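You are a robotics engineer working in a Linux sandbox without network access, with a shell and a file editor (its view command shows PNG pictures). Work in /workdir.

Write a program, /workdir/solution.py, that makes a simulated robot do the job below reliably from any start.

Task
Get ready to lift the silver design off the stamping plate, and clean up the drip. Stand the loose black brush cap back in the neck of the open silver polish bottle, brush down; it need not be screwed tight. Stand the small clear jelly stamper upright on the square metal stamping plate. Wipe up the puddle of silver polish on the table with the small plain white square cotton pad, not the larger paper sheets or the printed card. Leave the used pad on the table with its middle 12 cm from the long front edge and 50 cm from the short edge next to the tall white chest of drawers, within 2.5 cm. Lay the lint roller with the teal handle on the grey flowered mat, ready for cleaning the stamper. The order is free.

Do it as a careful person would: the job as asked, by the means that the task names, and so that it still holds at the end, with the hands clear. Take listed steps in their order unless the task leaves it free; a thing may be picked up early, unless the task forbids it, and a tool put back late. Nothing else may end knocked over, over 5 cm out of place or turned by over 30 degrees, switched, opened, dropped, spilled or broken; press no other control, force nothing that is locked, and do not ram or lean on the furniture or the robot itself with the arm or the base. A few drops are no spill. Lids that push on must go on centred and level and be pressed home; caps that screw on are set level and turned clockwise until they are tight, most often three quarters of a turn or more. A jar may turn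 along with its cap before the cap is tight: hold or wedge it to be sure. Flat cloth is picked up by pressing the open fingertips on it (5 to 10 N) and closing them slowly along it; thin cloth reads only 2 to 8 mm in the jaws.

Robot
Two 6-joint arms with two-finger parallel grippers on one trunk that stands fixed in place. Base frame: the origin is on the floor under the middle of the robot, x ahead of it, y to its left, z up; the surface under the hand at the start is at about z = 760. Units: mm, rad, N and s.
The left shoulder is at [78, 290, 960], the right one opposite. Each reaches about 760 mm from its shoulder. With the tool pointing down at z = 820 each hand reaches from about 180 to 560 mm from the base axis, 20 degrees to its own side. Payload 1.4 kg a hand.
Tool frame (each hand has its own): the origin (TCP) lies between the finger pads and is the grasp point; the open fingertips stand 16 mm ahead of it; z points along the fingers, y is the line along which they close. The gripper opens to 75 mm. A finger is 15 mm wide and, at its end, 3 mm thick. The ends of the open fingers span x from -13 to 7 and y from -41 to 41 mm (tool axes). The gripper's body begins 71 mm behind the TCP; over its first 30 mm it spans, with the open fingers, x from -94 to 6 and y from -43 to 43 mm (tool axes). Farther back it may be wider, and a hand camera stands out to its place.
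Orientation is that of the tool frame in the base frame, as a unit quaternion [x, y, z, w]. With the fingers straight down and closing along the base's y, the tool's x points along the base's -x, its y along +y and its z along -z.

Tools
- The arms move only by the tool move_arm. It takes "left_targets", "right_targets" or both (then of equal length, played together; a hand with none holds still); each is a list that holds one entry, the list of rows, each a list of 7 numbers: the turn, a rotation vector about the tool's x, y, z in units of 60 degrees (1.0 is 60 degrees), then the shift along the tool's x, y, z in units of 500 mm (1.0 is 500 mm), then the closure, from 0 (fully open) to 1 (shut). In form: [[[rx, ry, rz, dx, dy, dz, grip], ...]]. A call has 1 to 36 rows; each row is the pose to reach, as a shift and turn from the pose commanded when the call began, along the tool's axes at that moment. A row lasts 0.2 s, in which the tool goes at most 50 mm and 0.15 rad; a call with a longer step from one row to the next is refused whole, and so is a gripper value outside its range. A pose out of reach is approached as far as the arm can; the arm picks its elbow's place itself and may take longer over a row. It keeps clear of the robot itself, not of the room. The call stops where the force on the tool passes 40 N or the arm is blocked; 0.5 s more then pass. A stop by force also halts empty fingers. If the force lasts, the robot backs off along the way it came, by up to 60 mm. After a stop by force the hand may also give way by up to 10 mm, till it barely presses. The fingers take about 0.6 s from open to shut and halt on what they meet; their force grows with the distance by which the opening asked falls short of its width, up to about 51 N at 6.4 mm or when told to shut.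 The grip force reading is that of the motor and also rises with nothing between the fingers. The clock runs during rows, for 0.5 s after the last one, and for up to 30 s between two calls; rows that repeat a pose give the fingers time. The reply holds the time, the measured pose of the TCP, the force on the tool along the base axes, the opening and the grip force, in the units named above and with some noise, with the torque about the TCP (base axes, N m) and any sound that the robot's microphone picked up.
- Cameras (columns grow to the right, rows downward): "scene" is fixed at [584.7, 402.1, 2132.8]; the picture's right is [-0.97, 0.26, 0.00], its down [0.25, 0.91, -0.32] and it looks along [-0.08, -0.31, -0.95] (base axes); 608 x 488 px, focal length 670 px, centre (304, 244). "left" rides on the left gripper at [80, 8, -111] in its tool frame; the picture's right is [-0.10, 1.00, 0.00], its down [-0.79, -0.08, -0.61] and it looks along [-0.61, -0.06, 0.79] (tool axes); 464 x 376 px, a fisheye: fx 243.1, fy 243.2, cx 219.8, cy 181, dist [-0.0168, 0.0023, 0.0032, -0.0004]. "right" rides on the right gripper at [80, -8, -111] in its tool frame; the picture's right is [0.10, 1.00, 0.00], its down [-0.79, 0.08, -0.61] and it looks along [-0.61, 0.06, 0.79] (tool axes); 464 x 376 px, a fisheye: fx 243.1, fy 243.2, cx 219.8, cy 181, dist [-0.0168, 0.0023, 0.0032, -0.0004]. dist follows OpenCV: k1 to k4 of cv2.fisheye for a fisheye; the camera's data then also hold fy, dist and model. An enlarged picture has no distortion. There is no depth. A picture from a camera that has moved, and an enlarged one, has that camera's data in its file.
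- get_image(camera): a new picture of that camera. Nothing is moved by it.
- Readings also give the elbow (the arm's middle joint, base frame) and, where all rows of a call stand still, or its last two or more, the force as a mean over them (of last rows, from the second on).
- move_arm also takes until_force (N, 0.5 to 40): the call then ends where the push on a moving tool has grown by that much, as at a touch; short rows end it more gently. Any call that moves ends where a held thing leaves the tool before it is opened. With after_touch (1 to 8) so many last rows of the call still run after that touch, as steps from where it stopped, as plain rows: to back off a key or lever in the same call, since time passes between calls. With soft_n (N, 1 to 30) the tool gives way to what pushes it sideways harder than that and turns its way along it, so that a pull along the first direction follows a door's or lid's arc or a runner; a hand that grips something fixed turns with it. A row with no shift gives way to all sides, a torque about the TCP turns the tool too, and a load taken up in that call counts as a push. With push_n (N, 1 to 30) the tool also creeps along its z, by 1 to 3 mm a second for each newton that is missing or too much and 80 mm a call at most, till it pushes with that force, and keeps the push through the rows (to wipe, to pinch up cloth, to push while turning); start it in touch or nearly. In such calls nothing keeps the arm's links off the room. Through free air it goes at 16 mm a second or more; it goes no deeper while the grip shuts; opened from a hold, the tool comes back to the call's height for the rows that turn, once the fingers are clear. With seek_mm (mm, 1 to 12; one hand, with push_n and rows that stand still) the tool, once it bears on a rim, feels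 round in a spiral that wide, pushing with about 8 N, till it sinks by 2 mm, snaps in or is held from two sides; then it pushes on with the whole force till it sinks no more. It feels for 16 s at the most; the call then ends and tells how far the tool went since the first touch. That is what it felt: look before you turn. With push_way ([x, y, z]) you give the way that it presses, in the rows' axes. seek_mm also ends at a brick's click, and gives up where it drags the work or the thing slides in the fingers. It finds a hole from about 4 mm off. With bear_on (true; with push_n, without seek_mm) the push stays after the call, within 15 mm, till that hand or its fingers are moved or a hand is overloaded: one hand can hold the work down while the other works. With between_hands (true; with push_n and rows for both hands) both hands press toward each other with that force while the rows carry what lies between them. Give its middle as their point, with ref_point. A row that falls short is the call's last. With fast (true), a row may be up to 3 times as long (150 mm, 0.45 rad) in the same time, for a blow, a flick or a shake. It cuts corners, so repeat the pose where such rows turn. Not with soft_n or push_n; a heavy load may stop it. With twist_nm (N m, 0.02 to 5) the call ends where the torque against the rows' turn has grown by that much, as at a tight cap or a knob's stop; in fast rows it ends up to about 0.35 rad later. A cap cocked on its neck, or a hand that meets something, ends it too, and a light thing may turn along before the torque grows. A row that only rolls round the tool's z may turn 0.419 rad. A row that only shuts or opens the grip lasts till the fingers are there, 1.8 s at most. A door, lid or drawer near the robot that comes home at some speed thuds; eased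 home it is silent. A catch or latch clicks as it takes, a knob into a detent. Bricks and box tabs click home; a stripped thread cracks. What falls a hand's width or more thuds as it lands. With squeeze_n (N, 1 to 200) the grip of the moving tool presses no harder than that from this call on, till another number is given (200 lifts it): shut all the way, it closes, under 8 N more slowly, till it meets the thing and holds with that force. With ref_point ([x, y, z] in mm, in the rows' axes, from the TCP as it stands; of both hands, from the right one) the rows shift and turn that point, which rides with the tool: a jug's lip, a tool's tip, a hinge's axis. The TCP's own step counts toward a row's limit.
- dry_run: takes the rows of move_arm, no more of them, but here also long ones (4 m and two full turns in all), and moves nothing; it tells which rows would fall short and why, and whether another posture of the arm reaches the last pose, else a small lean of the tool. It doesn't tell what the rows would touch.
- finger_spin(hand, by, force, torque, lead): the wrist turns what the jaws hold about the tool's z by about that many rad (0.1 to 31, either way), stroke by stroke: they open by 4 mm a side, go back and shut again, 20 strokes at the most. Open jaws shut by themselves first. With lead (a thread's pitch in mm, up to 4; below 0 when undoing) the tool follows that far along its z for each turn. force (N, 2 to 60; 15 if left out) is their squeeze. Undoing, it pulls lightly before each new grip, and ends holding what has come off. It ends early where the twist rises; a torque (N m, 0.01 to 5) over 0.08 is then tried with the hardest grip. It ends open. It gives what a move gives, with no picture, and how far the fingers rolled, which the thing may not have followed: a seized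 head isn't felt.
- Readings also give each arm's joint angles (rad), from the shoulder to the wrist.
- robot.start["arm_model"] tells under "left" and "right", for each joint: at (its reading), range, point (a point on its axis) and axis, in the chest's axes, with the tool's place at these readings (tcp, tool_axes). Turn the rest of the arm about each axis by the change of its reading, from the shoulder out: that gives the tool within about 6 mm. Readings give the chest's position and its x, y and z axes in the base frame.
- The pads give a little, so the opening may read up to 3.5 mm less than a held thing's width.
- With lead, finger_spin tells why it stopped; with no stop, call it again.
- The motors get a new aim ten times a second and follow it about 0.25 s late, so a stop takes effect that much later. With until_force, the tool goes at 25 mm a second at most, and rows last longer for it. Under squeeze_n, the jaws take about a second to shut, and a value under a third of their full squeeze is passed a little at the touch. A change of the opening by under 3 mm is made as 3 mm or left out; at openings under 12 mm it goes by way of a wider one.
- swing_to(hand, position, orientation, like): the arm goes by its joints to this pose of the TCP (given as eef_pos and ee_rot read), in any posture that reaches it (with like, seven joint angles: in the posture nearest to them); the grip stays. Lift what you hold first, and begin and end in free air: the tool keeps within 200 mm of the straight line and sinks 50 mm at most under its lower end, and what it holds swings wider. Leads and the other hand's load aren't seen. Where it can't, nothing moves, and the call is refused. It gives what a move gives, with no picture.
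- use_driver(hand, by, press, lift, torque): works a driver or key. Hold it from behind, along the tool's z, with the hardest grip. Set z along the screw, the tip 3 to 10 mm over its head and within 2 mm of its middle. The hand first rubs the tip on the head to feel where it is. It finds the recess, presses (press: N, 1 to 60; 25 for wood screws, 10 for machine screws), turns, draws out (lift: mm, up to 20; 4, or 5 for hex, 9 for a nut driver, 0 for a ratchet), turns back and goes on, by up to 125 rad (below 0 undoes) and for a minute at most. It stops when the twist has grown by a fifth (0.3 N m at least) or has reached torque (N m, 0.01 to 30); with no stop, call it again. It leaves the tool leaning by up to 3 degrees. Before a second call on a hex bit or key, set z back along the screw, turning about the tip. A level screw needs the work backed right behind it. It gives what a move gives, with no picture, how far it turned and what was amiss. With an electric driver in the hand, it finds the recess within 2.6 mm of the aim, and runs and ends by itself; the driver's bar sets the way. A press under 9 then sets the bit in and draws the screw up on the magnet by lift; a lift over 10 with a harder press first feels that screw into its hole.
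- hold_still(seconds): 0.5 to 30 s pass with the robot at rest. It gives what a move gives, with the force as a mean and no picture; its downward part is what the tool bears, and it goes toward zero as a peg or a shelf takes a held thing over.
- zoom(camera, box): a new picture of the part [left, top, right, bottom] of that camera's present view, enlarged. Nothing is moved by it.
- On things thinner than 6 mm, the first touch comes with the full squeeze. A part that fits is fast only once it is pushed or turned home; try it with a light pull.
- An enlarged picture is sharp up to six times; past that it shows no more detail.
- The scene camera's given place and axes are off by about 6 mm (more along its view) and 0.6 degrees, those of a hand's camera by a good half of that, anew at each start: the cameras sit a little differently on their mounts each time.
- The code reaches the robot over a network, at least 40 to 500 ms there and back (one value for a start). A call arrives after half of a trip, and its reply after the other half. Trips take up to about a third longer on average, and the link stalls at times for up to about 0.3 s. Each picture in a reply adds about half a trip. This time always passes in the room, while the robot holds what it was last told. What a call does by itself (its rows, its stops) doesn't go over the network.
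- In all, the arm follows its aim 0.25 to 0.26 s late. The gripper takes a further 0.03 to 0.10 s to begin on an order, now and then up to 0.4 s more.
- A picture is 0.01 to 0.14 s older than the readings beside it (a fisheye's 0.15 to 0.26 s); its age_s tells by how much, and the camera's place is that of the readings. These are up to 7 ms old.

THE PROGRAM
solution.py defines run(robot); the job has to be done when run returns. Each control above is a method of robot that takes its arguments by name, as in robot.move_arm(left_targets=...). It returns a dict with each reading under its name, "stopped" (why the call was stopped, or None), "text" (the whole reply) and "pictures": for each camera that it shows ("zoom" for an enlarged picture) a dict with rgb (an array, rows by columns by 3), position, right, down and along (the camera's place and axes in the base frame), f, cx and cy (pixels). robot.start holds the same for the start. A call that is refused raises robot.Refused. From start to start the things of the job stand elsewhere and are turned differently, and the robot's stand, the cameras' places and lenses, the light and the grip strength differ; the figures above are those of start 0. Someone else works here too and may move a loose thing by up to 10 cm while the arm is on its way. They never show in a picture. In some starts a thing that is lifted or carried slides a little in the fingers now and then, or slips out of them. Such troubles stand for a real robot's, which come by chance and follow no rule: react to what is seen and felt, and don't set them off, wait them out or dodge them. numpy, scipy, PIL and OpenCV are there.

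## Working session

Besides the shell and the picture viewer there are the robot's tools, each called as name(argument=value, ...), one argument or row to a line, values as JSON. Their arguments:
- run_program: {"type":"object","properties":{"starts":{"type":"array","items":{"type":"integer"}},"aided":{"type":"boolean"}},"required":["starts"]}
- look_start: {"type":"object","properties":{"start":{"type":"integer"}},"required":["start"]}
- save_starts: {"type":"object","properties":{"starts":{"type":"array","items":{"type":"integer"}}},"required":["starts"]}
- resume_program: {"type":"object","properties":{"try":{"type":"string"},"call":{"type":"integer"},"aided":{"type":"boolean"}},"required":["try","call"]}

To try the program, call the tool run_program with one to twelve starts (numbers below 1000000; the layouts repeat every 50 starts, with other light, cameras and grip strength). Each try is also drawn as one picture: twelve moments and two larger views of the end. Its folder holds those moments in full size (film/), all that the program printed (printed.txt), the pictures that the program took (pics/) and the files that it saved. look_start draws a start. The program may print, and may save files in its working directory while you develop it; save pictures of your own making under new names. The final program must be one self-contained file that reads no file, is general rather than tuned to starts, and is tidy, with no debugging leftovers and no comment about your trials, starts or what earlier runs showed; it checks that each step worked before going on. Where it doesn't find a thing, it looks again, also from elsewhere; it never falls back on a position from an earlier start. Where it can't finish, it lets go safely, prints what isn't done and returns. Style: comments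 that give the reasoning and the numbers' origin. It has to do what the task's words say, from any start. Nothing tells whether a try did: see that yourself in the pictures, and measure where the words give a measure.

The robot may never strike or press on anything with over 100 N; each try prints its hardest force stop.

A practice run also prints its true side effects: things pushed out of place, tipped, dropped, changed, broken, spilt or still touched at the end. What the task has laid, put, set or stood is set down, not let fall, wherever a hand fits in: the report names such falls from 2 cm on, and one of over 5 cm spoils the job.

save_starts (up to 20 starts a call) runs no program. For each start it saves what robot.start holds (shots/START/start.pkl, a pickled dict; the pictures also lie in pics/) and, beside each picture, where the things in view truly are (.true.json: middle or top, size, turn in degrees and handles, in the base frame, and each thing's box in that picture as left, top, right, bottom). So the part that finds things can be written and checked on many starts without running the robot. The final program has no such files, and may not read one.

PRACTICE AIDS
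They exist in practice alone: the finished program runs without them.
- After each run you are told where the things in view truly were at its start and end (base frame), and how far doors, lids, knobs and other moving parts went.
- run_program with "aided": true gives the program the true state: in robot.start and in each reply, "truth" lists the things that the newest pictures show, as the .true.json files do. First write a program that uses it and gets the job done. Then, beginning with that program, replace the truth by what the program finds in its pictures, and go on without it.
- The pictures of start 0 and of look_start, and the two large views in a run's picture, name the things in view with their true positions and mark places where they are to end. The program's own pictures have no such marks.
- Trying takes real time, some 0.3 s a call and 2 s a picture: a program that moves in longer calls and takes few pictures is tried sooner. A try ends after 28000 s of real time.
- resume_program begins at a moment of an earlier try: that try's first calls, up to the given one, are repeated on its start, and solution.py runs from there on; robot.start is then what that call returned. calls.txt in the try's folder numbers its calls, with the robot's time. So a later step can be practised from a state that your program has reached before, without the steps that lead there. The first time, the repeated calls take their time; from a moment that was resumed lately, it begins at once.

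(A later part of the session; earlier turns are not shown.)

View /workdir/v/a.png

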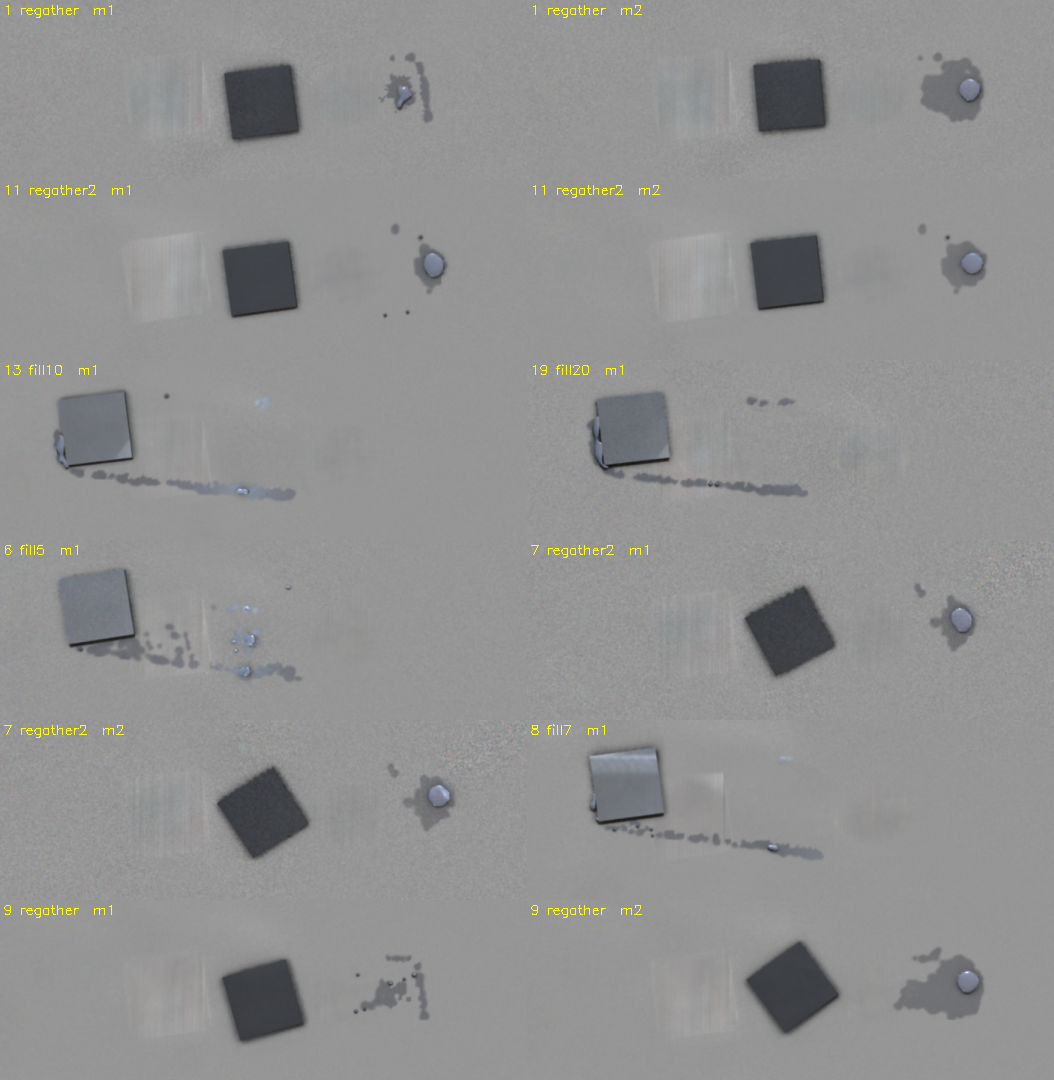

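```bash
cd /workdir && wc -l src/*.py && cat src/h_job.py
```

```text
  304 src/a_core.py
  125 src/b_outline.py
  296 src/c_arm.py
   98 src/d_plan.py
  201 src/e_things.py
  142 src/f_survey.py
  381 src/g_errand.py
  293 src/h_job.py
 1840 total


# ---------------------------------------------------------------- wiping

class PadSlide:
    """Slides the pad over the table under the fingertips, through stops (x, y, within how many mm).

    At 25 mm a second the pad soaks the polish up; much faster or slower, it shoves it along.
    """

    OPENING, PUSH, STEP = 24.0, 1, 5.0  # the joints' friction adds some newtons to the push

    def __init__(self, arms, survey, stops):
        self.x, self.stops, self.pressing = survey[PAD], stops, False
        places = lifted(np.array([self.x[:2]] + [stop[:2] for stop in stops]), PAD.z + FINGER[3, 2])
        azimuth = np.radians(np.arange(-120, 121, 5.0))
        R, options = leaning(azimuth, 0.0), []
        for arm in arms:
            cost = (azimuth + 0.96 * arm.sign) ** 2  # this way the camera also sees the mat
            for p in polyline(places, 3):
                p = np.tile(p, (len(R), 1))
                cost += stretch(arm, p, R) + crowding(arm, p, R, self.OPENING, survey.obstacles())
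            options.append((cost.min(), R[cost.argmin()], arm))
        self.cost, self.R, self.arm = min(options, key=lambda option: option[0])
        if not np.isfinite(self.cost):
            raise Trouble("neither arm can slide the pad along its way")

    def over(self, height):
        return lifted(self.x, PAD.z + FINGER[3, 2] + height), self.R

    def run(self):
        self.arm.swing([self.arm.aside(300, 400, 0.5), self.arm.solve(*self.over(130))[0]], opening=self.OPENING)
        self.press()
        for *stop, within in self.stops:
            self.slide(stop, within)

    def press(self):
        arm = self.arm
        arm.swing([arm.solve(*self.over(60))[0]], opening=self.OPENING)
        arm.locate()
        for height, reach in ((22, 12), (4, 6)):
            self.x = sight(arm, PAD, self.x, reach)
            arm.approach(*self.over(height))
        self.pressing = True
        arm.play([arm.aim] * 8, push_n=self.PUSH)

    def slide(self, stop, within):
        """The tool trails its aim by up to 5 cm here, so it takes a few goes; each is checked by sight."""
        arm = self.arm
        for _ in range(8):
            way, before = lifted(stop - self.x[:2], 0.0), arm.pose()[0]
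            if np.linalg.norm(way) < within:
                return
            arm.glide(before + way, self.STEP, push_n=self.PUSH)
            arm.locate()
            here = arm.pose()[0]
            self.x = sight(arm, PAD, self.x + at_height(here - before, 0), 10)
            if np.linalg.norm(here[:2] - self.x[:2]) > 14:  # the fingers have slid toward its edge
                self.release()
                self.press()
        if np.linalg.norm(stop - self.x[:2]) > within + 5:
            raise Trouble("the pad does not follow the fingers")

    def clings(self, pressed):
        """Whether the pad is still where the camera saw it under the fingers, not on the table."""
        view = self.arm.picture()
        return PAD.fit(view.placed(pressed.C, pressed.R), self.x, 5)[1] > PAD.fit(view, self.x, 10)[1]

    def release(self):
        """Takes the sideways pull off, lest the hand flick the pad, and lifts.

        A wet pad can cling to the fingertips; then they are spread farther before the next lift.
        """
        arm = self.arm
        for opening in (32, 50, OPEN) if self.pressing else ():
            p, R = arm.forward(arm.joints())
            arm.play(arm.rows([arm.inverse(at_height(p, arm.aim[0][2]), R)[0]], 8))
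            arm.jaws(opening)
            pressed = arm.camera()
            for _ in range(3):  # the aim has crept down by an unknown way
                if arm.camera().C[2] < pressed.C[2] + 12:
                    arm.glide(arm.pose()[0] + 18 * UP, 4)
            arm.locate()
            if not self.clings(pressed):
                break
            arm.glide(self.over(2)[0], 4)
        if self.pressing:
            arm.rise(30)
            arm.swing([arm.inverse(*arm.aim)[0]])
        self.pressing = False


# ---------------------------------------------------------------- the job

class Job:
    """Looks, does the first step that is still open, and looks again, till all are done."""

    TRIES = 4
    FROM_FRONT, FROM_SIDE = 120.0, 500.0  # the pad's place

    def __init__(self, robot):
        self.robot = robot
        self.arms = [Arm(robot, side) for side in ("right", "left")]
        for arm in self.arms:
            for y in (470, 400, 330):  # over the plain table the fingers' outlines are clear
                arm.swing([arm.aside(300, y, 0.6)])
                if arm.find_fingers():
                    break
            arm.park()
        self.mat = Mat(SceneCamera(robot))
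        for arm in self.arms:
            self.calibrate(arm)
        self.survey = self.pad_goal = None
        self.left = {}
        self.wipes = 0

    def calibrate(self, arm):
        """Sees the mat in postures as different as those that the steps will need."""
        arm.mat = self.mat
        for x, y, z, lean, roll in ((-130, 90, 900, 0.25, 0), (-60, 60, 880, 0.55, 1.5), (-60, 60, 880, 0.55, -1.5),
                                    (-30, 40, 880, 0.75, 0)):
            p = at_height(self.mat.centre + [x, -arm.sign * y, 0], z)
            q, spare = arm.solve(p, leaning(np.arctan2(*(p - arm.shoulder)[1::-1]), lean) @ turn(2, roll))
            if spare > 3:
                arm.swing([q])
                arm.locate()
        arm.park()

    # -- finding

    def look(self):
        self.survey = Survey(self.mat, self.left)

    def other_plans(self):
        """The table round the mat from the scene camera, and then from each hand."""
        yield self.survey.around()
        for arm in self.arms[::-1]:
            plans = []
            for x, y, lean in ((-290, 380, 0), (-290, 130, 0), (-130, 100, 0.35), (-130, 300, 0.35)):
                p = at_height(self.mat.centre + [x, -arm.sign * y, 0], 960)
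                out = unit((p - arm.shoulder) * [1, 1, 0])
                R = leaning(np.arctan2(out[1], out[0]), lean)
                if np.isfinite(stretch(arm, p, R)):
                    arm.swing([arm.solve(p, R)[0]], opening=OPEN)
                    centre = at_height(p + 250 * lean * out, MAT_Z)
                    plans.append(Plan([arm.locate() or arm.picture()], centre, (190, 190), 0.6))
            arm.park()
            yield from plans

    def need(self, *shapes):
        plans = self.other_plans()
        while missing := [shape for shape in shapes if self.survey[shape] is None]:
            plan = next(plans, None)
            if plan is None:
                raise Trouble(f"{missing[0].name} is nowhere to be seen")
            for shape in missing:
                self.survey.seek(shape, plan)

    def find_pad_goal(self):
        """Measures from the table's edges. The chest of drawers is on the robot's right.

        That corner is beyond the scene camera's picture, so the right hand looks at it, from where
        it also sees the mat and thus knows its own place. It looks at the front edge, too, where
        the robot's stand hides that from the scene camera.
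        """
        arm, scene, back = self.arms[0], [self.mat.scene.picture()], heading(np.pi)
        x = self.mat.centre[0] - 220
        front = (table_edge(scene, np.array([x, -250, TABLE_Z]), back, 200)
                 or table_edge(scene, np.array([x, -520, TABLE_Z]), back, 80))
        goal = None
        try:
            for dx, dy, z, lean in ((-230, -430, 1000, 0.15), (-260, -480, 1020, 0.2), (-280, -400, 1060, 0.25)):
                p = at_height(self.mat.centre + [dx, dy, 0], z)
                arm.swing([arm.aside(300, 400, 0.5), arm.solve(p, leaning(-0.4, lean))[0]], opening=OPEN)
                self.robot.hold_still(seconds=0.5)
                picture = arm.picture()
                located = self.mat.locate(picture, 12) or self.mat.locate(picture, 36)
                hand = [located or picture]
                point, out = front or table_edge(hand, np.array([x, -560, TABLE_Z]), back, 60) or (None, None)
                if point is None:
                    continue
                right = np.cross(UP, out)
                side = table_edge(hand, point - 40 * out + (-500 - point[1]) / right[1] * right, right, 21)
                if side is not None:
                    goal = point - self.FROM_FRONT * out + ((side[0] - point) @ right - self.FROM_SIDE) * right
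                    if located:
                        break
        finally:
            arm.park()
        if goal is None:
            raise Trouble("the table's corner is not to be seen")
        return goal[:2]

    # -- the steps, and how each is seen to be done

    def perform(self, action):
        try:
            action.run()
        finally:
            with contextlib.suppress(Trouble):
                action.release()
            action.arm.withdraw()

    def cap_is_in(self):
        return self.survey[CAPPED] is not None

    def put_cap_in(self):
        self.need(CAP, BOTTLE)
        errand = CapErrand(self.arms, self.survey)
        self.perform(errand)
        self.left[CAPPED] = errand.bottle

    def stamper_stands(self):
        stamper, plate = self.survey[STAMPER], self.survey[PLATE]
        return stamper is not None and plate is not None and np.linalg.norm(stamper - plate[:2]) < 12

    def stand_stamper(self):
        self.need(STAMPER, PLATE)
        if not self.stamper_stands():
            self.perform(StamperErrand(self.arms, self.survey))

    def roller_lies(self):
        x = self.survey[ROLLER]
        return x is not None and self.survey.on_mat(lifted(x, MAT_Z) + np.outer([-60, 95], heading(x[2])), 0).all()

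    def lay_roller(self):
        self.need(ROLLER)
        if not self.roller_lies():
            self.perform(RollerErrand(self.arms, self.survey))

    def is_wiped(self):
        """The pad holds about nine tenths of the puddle; a few drops remain however often it passes."""
        return self.wipes > 0 and sum(map(len, self.survey.puddles())) < 300

    def wipe(self):
        """Slowly right through the puddle, so that it soaks in, and on to the pad's place."""
        self.need(PAD)
        if self.pad_goal is None:
            self.pad_goal = self.find_pad_goal()
        puddles, pad = self.survey.puddles(), self.survey[PAD][:2]
        middle = puddles[0][:, :2].mean(0)
        along = unit(middle - pad)
        extent = (puddles[0][:, :2] - middle) @ along
        stops = [(*(middle + (extent.min() - 50) * along), 7), (*(middle + (extent.max() + 20) * along), 15)]
        self.slide_pad(stops)
        self.wipes += 1

    def pad_lies(self):
        pad = self.survey[PAD]
        return pad is not None and self.pad_goal is not None and np.linalg.norm(pad[:2] - self.pad_goal) < 11

    def leave_pad(self):
        self.need(PAD)
        if self.pad_goal is None:
            self.pad_goal = self.find_pad_goal()
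        if not self.pad_lies():
            self.slide_pad([])

    def slide_pad(self, stops):
        slide = PadSlide(self.arms, self.survey, stops + [(*self.pad_goal, 6)])
        try:
            self.perform(slide)
        finally:
            self.left[PAD] = slide.x

    def work(self):
        """Returns the steps that are not done. The cap is first, since it lies against the plate."""
        steps = {"stand the brush cap in the bottle": (self.cap_is_in, self.put_cap_in),
                 "stand the stamper on the plate": (self.stamper_stands, self.stand_stamper),
                 "lay the lint roller on the mat": (self.roller_lies, self.lay_roller),
                 "wipe up the puddle": (self.is_wiped, self.wipe),
                 "leave the pad at its place": (self.pad_lies, self.leave_pad)}
        tries = dict.fromkeys(steps, 0)
        while True:
            self.look()
            undone = [name for name, (done, _) in steps.items() if not done()]
            name = min(undone, key=lambda name: tries[name] // 2, default=None)  # after two tries, others go first
            if name is None or tries[name] >= self.TRIES:
                return undone
            tries[name] += 1
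            try:
                steps[name][1]()
            except (Trouble, self.robot.Refused) as trouble:
                print(f"Could not {name} this time: {trouble}")


def run(robot):
    try:
        undone = Job(robot).work()
    except (Trouble, robot.Refused) as trouble:
        print(f"The job is not done: {trouble}")
        return
    print("Not done: " + "; ".join(undone) if undone else "All steps are done.")
```

```bash
cd /workdir && cat src/c_arm.py && cat src/d_plan.py
```

```text
# ---------------------------------------------------------------- arms

# Joint ranges and link lengths as robot.start["arm_model"] gives them (its third joint is fixed).
LOW = np.array([-2.583, -1.536, 0.035, -1.536, 0.035, -2.059])
HIGH = np.array([3.019, 2.059, 3.054, 1.536, 3.107, 2.059])
UPPER_ARM, FOREARM, FOREARM_BEND = 264.0, np.hypot(60, 245), np.arctan2(60, 245)
WRIST_TO_TCP = np.array([44.0, 0.0, 166.3])
OPEN = 75.0
# A finger's outline as its camera sees it, in tool axes, with y counted from the pad.
FINGER = np.array([(-29, 0, -14), (-20.5, 0, 0), (-8, 0, 15.5), (6.5, 0, 15.5), (6.5, 1.9, 15.8), (6.5, 2.3, 15.2),
                   (6.5, 4.3, 4), (6.5, 6.4, -8), (6.5, 7.8, -16)])


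class Arm:
    """One arm. Poses given to it and by it are true ones, as the hand camera sees them on the mat.

    The readings differ from the truth mostly by a fixed offset of each joint. These offsets are
    fitted to all sightings so far; what is left of the last sighting is applied near to it.
    """

    # Expected sizes of: joint offsets, the shoulder's place, the links' sag.
    PRIOR = np.array([0.04] * 6 + [8.0] * 3 + [0.015] * 2)

    def __init__(self, robot, side):
        self.robot, self.side = robot, side
        self.sign = 1.0 if side == "right" else -1.0
        self.shoulder = np.array([60.0, -300.0 * self.sign, 960.0])
        self.reply = robot.start
        self.anchor()
        self.closure = 0.0
        self.mat = None
        self.errors = np.zeros(len(self.PRIOR))
        self.sightings = []
        self.rest = None
        self.lens = View(robot.start["pictures"][side])
        p, R = self.reading()
        self.mount = R.T @ (self.lens.C - p), R.T @ self.lens.R

    # -- readings and kinematics

    def reading(self):
        return (np.array(self.reply[self.side + "_eef_pos"], float),
                Rotation.from_quat(self.reply[self.side + "_ee_rot"]).as_matrix())

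    def joints(self):
        return np.delete(self.reply[self.side + "_joint angles"], 2)

    def width(self):
        return self.reply[self.side + "_width"]

    def links(self, q):
        """Shoulder, elbow, both wrist points, and the tool's place and axes, for joint angles."""
        R = turn(2, self.sign * q[..., 0])
        points = [self.shoulder + R @ [20.0, 0, 0]]
        for joint, link in ((1, [0, 0, UPPER_ARM]), (2, [-60.0, 0, 245]), (3, [0, 0, 74.0])):
            R = R @ turn(1, q[..., joint])
            points.append(points[-1] + R @ link)
        R = R @ turn(0, self.sign * (q[..., 4] - np.pi / 2)) @ turn(2, self.sign * q[..., 5])
        return (*points, points[-1] + R @ WRIST_TO_TCP, R)

    def forward(self, q):
        return self.links(q)[4:]

    def inverse(self, p, R):
        """Joint angles (elbow up) for tool poses, and by how much the arm could stretch farther."""
        x, z = R[..., 0], R[..., 2]
        wrist = p - R @ WRIST_TO_TCP - self.shoulder
        azimuth = np.arctan2(wrist[..., 1], wrist[..., 0])
        out, side = heading(azimuth), heading(azimuth + np.pi / 2)
        pitch = np.arctan2((z * out).sum(-1), z[..., 2]) % (2 * np.pi)
        r = (wrist * out).sum(-1) - 20 - 74 * np.sin(pitch)
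        h = wrist[..., 2] - 74 * np.cos(pitch)
        span = np.hypot(r, h)
        bend = np.arccos(np.clip((span ** 2 - UPPER_ARM ** 2 - FOREARM ** 2) / (2 * UPPER_ARM * FOREARM), -1, 1))
        lift = np.arctan2(r, h) - np.arctan2(FOREARM * np.sin(bend), UPPER_ARM + FOREARM * np.cos(bend))
        x0 = np.cos(pitch)[..., None] * out - np.sin(pitch)[..., None] * UP
        roll = np.arctan2((x * np.cross(z, x0)).sum(-1), (x * x0).sum(-1))
        yaw = -np.arcsin(np.clip((z * side).sum(-1), -1, 1))
        elbow = bend + FOREARM_BEND
        q = [self.sign * azimuth, lift, elbow, pitch - lift - elbow, np.pi / 2 + self.sign * yaw, self.sign * roll]
        return np.stack(q, -1), UPPER_ARM + FOREARM - span

    def _offsets(self, q, errors):
        sag = np.zeros_like(q)
        forearm = np.sin(q[..., 1] + q[..., 2] - FOREARM_BEND)
        sag[..., 1] = errors[9] * (np.sin(q[..., 1]) + forearm / 2)
        sag[..., 2] = errors[10] * forearm
        return errors[:6] + sag

    def _modelled(self, q, errors):
        p, R = self.forward(q + self._offsets(q, errors))
        return p + errors[6:9], R

    def _leftover(self, q):
        if self.rest is None:
            return np.zeros(6)
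        near, rest = self.rest
        return np.exp(-np.sum((q - near) ** 2, -1) / 0.25)[..., None] * rest

    def true_pose(self, q):
        p, R = self._modelled(q, self.errors)
        rest = self._leftover(q)
        return p + rest[..., :3], spin(rest[..., 3:]) @ R

    def pose(self):
        return self.true_pose(self.joints())

    def solve(self, p, R):
        """The joint readings at which the tool truly has a pose, and the reach to spare."""
        p = p - self.errors[6:9]
        q, _ = self.inverse(p, R)
        rest = self._leftover(q - self._offsets(q, self.errors))
        q, spare = self.inverse(p - rest[..., :3], spin(-rest[..., 3:]) @ R)
        q = q - self._offsets(q, self.errors)
        bend = q[..., 2] - FOREARM_BEND  # the controller, too, must take the elbow for bent
        return q, np.minimum(spare, (UPPER_ARM + FOREARM) * bend * np.abs(bend) / 8)

    # -- the hand camera

    def _camera(self, p, R):
        return p + R @ self.mount[0], R @ self.mount[1]

    def find_fingers(self):
        """Corrects the camera's place on the hand by the outlines of the open fingers."""
        p, R = self.pose()
        view = self.enlarged(p + np.array([[6, 39, 15], [6, -39, 15]]) @ R.T, 14).placed(*self.mount)
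        finger = polyline(FINGER, 4) + [0, self.width() / 2, 0]
        offset = np.zeros(3)
        for blur, reach, step, halvings in ((3, 12, 1, 0), (1.2, 1, 0.25, 1)):
            edges = Edges(view, blur)
            offset, score = search(lambda v: edges.score([v[:, None] + finger * [1, s, 1] for s in (1, -1)]),
                                   offset, [reach] * 3, [step] * 3, halvings)
        if score > 0.55:
            self.mount = self.mount[0] - offset, self.mount[1]
        return score > 0.55

    def camera(self):
        return self.lens.placed(*self._camera(*self.pose()))

    def picture(self):
        picture = self.robot.get_image(camera=self.side)["pictures"][self.side]
        return View(picture).placed(*self._camera(*self.pose()))

    def enlarged(self, points, margin=8):
        """An enlarged picture of the part of the view that holds the points."""
        camera = self.camera()
        uv = camera.pixels(points)
        half = max((np.ptp(uv, axis=0) / 2).max() + margin, 40)
        middle = (uv.min(0) + uv.max(0)) / 2
        box = np.concatenate([np.maximum(middle - half, 0), np.minimum(middle + half, camera.size)])
        if (box[2:] - box[:2]).min() < 20:
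            raise Trouble("the place to look at is out of the hand camera's view")
        view = View(self.robot.zoom(camera=self.side, box=box.tolist())["pictures"]["zoom"])
        return view.placed(camera.C, camera.R)

    def locate(self):
        """Finds the hand's true pose over the mat. Returns the picture, or None if it did not."""
        self.reply = self.robot.hold_still(seconds=0.5)
        picture = self.picture()
        view = self.mat.locate(picture, 12) if self.sightings else None
        view = view or self.mat.locate(picture, 36)  # 6 degrees and 20 mm at the worst
        if view is None:
            return None
        q = self.joints()
        self.sightings = [s for s in self.sightings if np.abs(s[0] - q).max() > 0.04] + [(q, view.C, view.R)]
        qs, Cs, Rs = map(np.array, zip(*self.sightings))

        def misses(errors):  # the joints' play is about 1.5 mm and 0.3 degrees
            C, R = self._camera(*self._modelled(qs, errors))
            turns = rotvec(R @ Rs.transpose(0, 2, 1))
            return np.concatenate([(C - Cs).ravel() / 1.5, turns.ravel() / 0.005, errors / self.PRIOR])

        self.errors = least_squares(misses, self.errors, x_scale=self.PRIOR, loss="soft_l1", f_scale=2).x
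        R = view.R @ self.mount[1].T
        p_model, R_model = self._modelled(q, self.errors)
        self.rest = q, np.concatenate([view.C - R @ self.mount[0] - p_model, rotvec(R @ R_model.T)])
        return view

    # -- motion

    def anchor(self):
        """Counts the aim, which the readings do not tell, from where the arm now rests."""
        self.aim = self.forward(self.joints())

    def play(self, poses, opening=None, **options):
        """Sends poses (as the readings count them), a row each."""
        if opening is not None:
            self.closure = float(np.clip(1 - opening / OPEN, 0, 1))
        for first in range(0, len(poses), 36):
            p0, R0 = self.aim
            part = poses[first:first + 36]
            rows = [[*(rotvec(R0.T @ R) / (np.pi / 3)), *(R0.T @ (p - p0) / 500), self.closure] for p, R in part]
            self.reply = self.robot.move_arm(**{self.side + "_targets": [np.array(rows).tolist()]}, **options)
            self.aim = part[-1]
            if self.reply["stopped"] or "out of reach" in self.reply["text"]:
                self.anchor()
                raise Trouble(f"the {self.side} arm was stopped: {self.reply['stopped'] or 'out of reach'}")

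    @staticmethod
    def feasible(stations):
        return np.clip(stations, np.maximum(LOW + 0.005, [-9, -9, FOREARM_BEND + 0.08, -9, -9, -9]), HIGH - 0.005)

    def rows(self, stations, step):
        """Poses along straight lines in joint space, from the present aim through the stations."""
        poses, q0 = [], self.inverse(*self.aim)[0]
        for q1 in stations:
            p, R = self.forward(np.linspace(q0, q1, 21))
            longest = max(np.linalg.norm(np.diff(p, axis=0), axis=1).max() / step,
                          np.linalg.norm(rotvec(R[1:] @ R[:-1].transpose(0, 2, 1)), axis=1).max() / 0.13)
            count = max(1, int(np.ceil(20 * longest)))
            poses += zip(*self.forward(np.linspace(q0, q1, count + 1)[1:]))
            q0 = q1
        return poses

    def swing(self, stations, step=40, opening=None):
        """A move through free air that ends with a dying wiggle.

        The wiggle frees the joints of their friction's lag (up to 10 mm), so that the arm rests
        where it is aimed.
        """
        stations, wiggle = self.feasible(stations), np.array([1, 1, -1, 1.5, 1.5, 1.5]) * 0.014
        ending = [np.clip(stations[-1] + a * wiggle, LOW, HIGH) for a in (1, -0.8, 0.6, -0.4, 0.2, 0)]
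        self.play(self.rows(stations, step) + [self.forward(q) for q in ending], opening)
        self.anchor()

    def glide(self, stops, step=2.5, R=None, **options):
        """Goes through true places near by, at step mm a row, and turns to R if that is far off.

        The aim keeps the lead that it has on the tool, so the joints' friction costs nothing as long
        as they keep their direction. A turn reverses some of them, and spoils the place by 2 mm.
        """
        p, axes = self.pose()
        turning = rotvec((axes if R is None else R) @ axes.T)
        turning *= np.linalg.norm(turning) > 0.035
        path = np.vstack([p, stops])
        lengths = np.linalg.norm(np.diff(path, axis=0, prepend=path[:1]), axis=1).cumsum()
        parts = np.linspace(0, 1, int(max(lengths[-1] / step, np.linalg.norm(turning) / 0.03)) + 2)
        points = np.stack([np.interp(parts * lengths[-1], lengths, c) for c in path.T], 1)
        q, _ = self.solve(points, spin(parts[:, None] * turning) @ axes)
        self.play(list(zip(*self.forward(self.feasible(self.inverse(*self.aim)[0] + q[1:] - q[0])))), **options)

    def approach(self, p, R):
        self.glide(p, R=R)
        self.locate()

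    def nudge(self, target, point=np.zeros(3)):
        """Takes a point of the tool (in its axes) to a place near by; returns how it is seen to miss.

        Only the base, the shoulder and the wrist's pitch move, which hardly turns the tool. The
        elbow's friction would swallow 2 degrees at each change of direction.
        """
        steps = np.eye(6)[[0, 1, 3]]
        p, R = self.true_pose(self.joints() + 1e-3 * np.vstack([np.zeros(6), steps]))
        places = p + R @ point
        change = 1e-3 * np.linalg.solve((places[1:] - places[0]).T, target - places[0]) @ steps
        self.play(self.rows([self.feasible(self.inverse(*self.aim)[0] + change)], 2.5))
        self.locate()
        p, R = self.pose()
        return p + R @ point - target

    def settle(self, p, within, tries=3):
        """Nudges the hand to a place, till it is seen within so many mm of it, level and in height."""
        for _ in range(tries):
            miss = self.nudge(p)
            if np.linalg.norm(miss[:2]) < within[0] and abs(miss[2]) < within[1]:
                return
        if np.linalg.norm(miss) > 7:
            raise Trouble(f"the {self.side} hand does not get to where it is sent")

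    def rise(self, height):
        """The aim goes 8 mm farther than the tool is to, for the play of the joints as they reverse."""
        p = self.pose()[0]
        self.glide([raised(self, p, h) + 8 * UP for h in (10, height)], 6)

    def withdraw(self):
        """Goes up, as far as it can reach, and parks."""
        p, R = self.pose()
        with contextlib.suppress(Trouble):
            self.rise(50)
        with contextlib.suppress(Trouble):
            self.swing([self.solve(raised(self, p, 130), R)[0]])
        self.park()

    def jaws(self, opening, **options):
        self.play([self.aim] * 3, opening, **options)
        return self.width()

    def aside(self, x, y, azimuth):
        """Joint angles for a place high over the arm's own side of the table, fingers down."""
        return self.inverse(np.array([x, -y * self.sign, 1005.0]), leaning(-azimuth * self.sign, 0.0))[0]

    def park(self):
        """Goes where the arm hides nothing from the scene camera."""
        self.swing([self.aside(300, 400, 0.5), self.aside(130, 490, 1.22)])


# ---------------------------------------------------------------- planning

def hand_shape(arm, opening):
    """The hand as balls (x, y, z, radius) in tool axes; from its description and side views."""
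    balls = []
    for z, back, thick in ((15.5, -9, 3), (9, -14, 3.5), (2, -19, 4.5), (-6, -25, 6), (-14, -30, 9.5),
                           (-23, -37, 13), (-33, -47, 17.5), (-45, -63, 23), (-57, -86, 28)):
        for x in np.linspace(6.5, back, int((6.5 - back) / 10) + 2):
            for y in (opening / 2, opening / 2 + thick):
                balls += [(x, y, z, 0), (x, -y, z, 0)]
    for x in np.linspace(-2, -89, 6):
        for y in np.linspace(-1, 1, 6):
            balls += [(x, y * max(38, opening / 2 + 21), -69, 9), (x, y * 38, -86, 9)]
    balls += [(-44, 0, -110, 34), (-44, 0, -135, 34), (-44, 0, -165, 40), (-44, 0, -200, 40), (-85, 0, -103, 16)]
    x, y, z = arm.mount[0]
    balls += [(rod, y, z - 12, 7) for rod in range(-10, 80, 10)] + [(x + 7.5, y, z - 10, 18)]
    return np.array(balls, float)


# An obstacle is a pair: a function that gives the level distance of points from it, and its top.
TABLE = (lambda points: np.zeros(points.shape[:-1]), MAT_Z)


def block(x, radius, top, half=(0, 0), ahead=0.0):
    """An obstacle at a thing's place: a rectangle, so far ahead along its heading, with a rim."""
    R = turn(2, x[2] if len(x) > 2 else 0.0)[:2, :2]

    def distance(points):
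        local = (points[..., :2] - x[:2]) @ R - [ahead, 0]
        return np.linalg.norm(np.maximum(np.abs(local) - half, 0), axis=-1) - radius

    return distance, top


STAND = block(np.array([45.0, 0]), 0, 880, (120, 420))  # the plate that bears the robot's arms


def clearance(balls, p, R, obstacles):
    """For each pose, the least gap between balls that ride with it and the obstacles."""
    points = p[:, None] + balls[:, :3] @ R.transpose(0, 2, 1)
    radii = np.broadcast_to(balls[:, 3], points.shape[:2])
    gaps = np.full(radii.shape, 40.0)
    for distance, top in obstacles:
        low = points[..., 2] - radii < top + 40
        gap = np.hypot(np.maximum(distance(points[low]), 0), np.maximum(points[low][:, 2] - top, 0)) - radii[low]
        gaps[low] = np.minimum(gaps[low], gap)
    return gaps.min(1)


def raised(arm, p, height, plumb=10.0):
    """A place over p: straight up at first, then also a little nearer, for the reach's sake."""
    return p + height * UP - 0.25 * max(height - plumb, 0) * unit((p - arm.shoulder) * [1, 1, 0])


def stretch(arm, p, R, plumb=10.0):
    """How near poses and the way down to them are to the arm's limits; infinite beyond them."""
    cost = 0.0
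    for place in (p, raised(arm, p, max(45, plumb), plumb)):
        q, spare = arm.solve(place, R)
        room = np.minimum(q - LOW, HIGH - q).min(-1)
        near = np.exp(-np.abs(spare) / 7) + np.exp(-np.abs(room) / 0.06)
        cost = cost + np.where((spare > 2) & (room > 0.02), near, np.inf)
    return cost


def crowding(arm, p, R, opening, obstacles, plumb=10.0):
    """How near the hand comes to things, at poses and on the way down; infinite where it touches."""
    balls = hand_shape(arm, opening)
    gaps = [clearance(balls, raised(arm, p, height, plumb), R, obstacles) for height in (0, 12, 28)]
    gap = np.min(gaps + [clearance(balls[balls[:, 2] < -20], p, R, [TABLE])], 0)
    return np.where(gap > 1.5, 3 * np.exp(-np.abs(gap) / 5), np.inf)


def cheapest(cost, further):
    """The least of cost + further(indices) and its index; further is slow, and never below 0."""
    order = np.argsort(cost)[:min(np.isfinite(cost).sum(), 12000)]
    best = (np.inf, 0)
    for first in range(0, len(order), 400):
        part = order[first:first + 400]
        if cost[part[0]] > best[0]:
            break
        total = cost[part] + further(part)
        best = min(best, (total.min(), part[total.argmin()]))
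    return best


def grasp_axes(axis, across, pitch, roll):
    """Tool axes for holding a rod: the fingers close across it and point pitch off its axis.

    They come from the side opposite to across, rolled about the axis; the hand's body lies over
    the end to which the axis points, its camera over the other.
    """
    inward = np.cos(roll)[:, None] * across + np.sin(roll)[:, None] * np.cross(axis, across)
    z = np.cos(pitch)[:, None] * axis + np.sin(pitch)[:, None] * inward
    x = np.cos(pitch)[:, None] * inward - np.sin(pitch)[:, None] * axis
    return np.stack([x, np.cross(z, x), z], -1)
```

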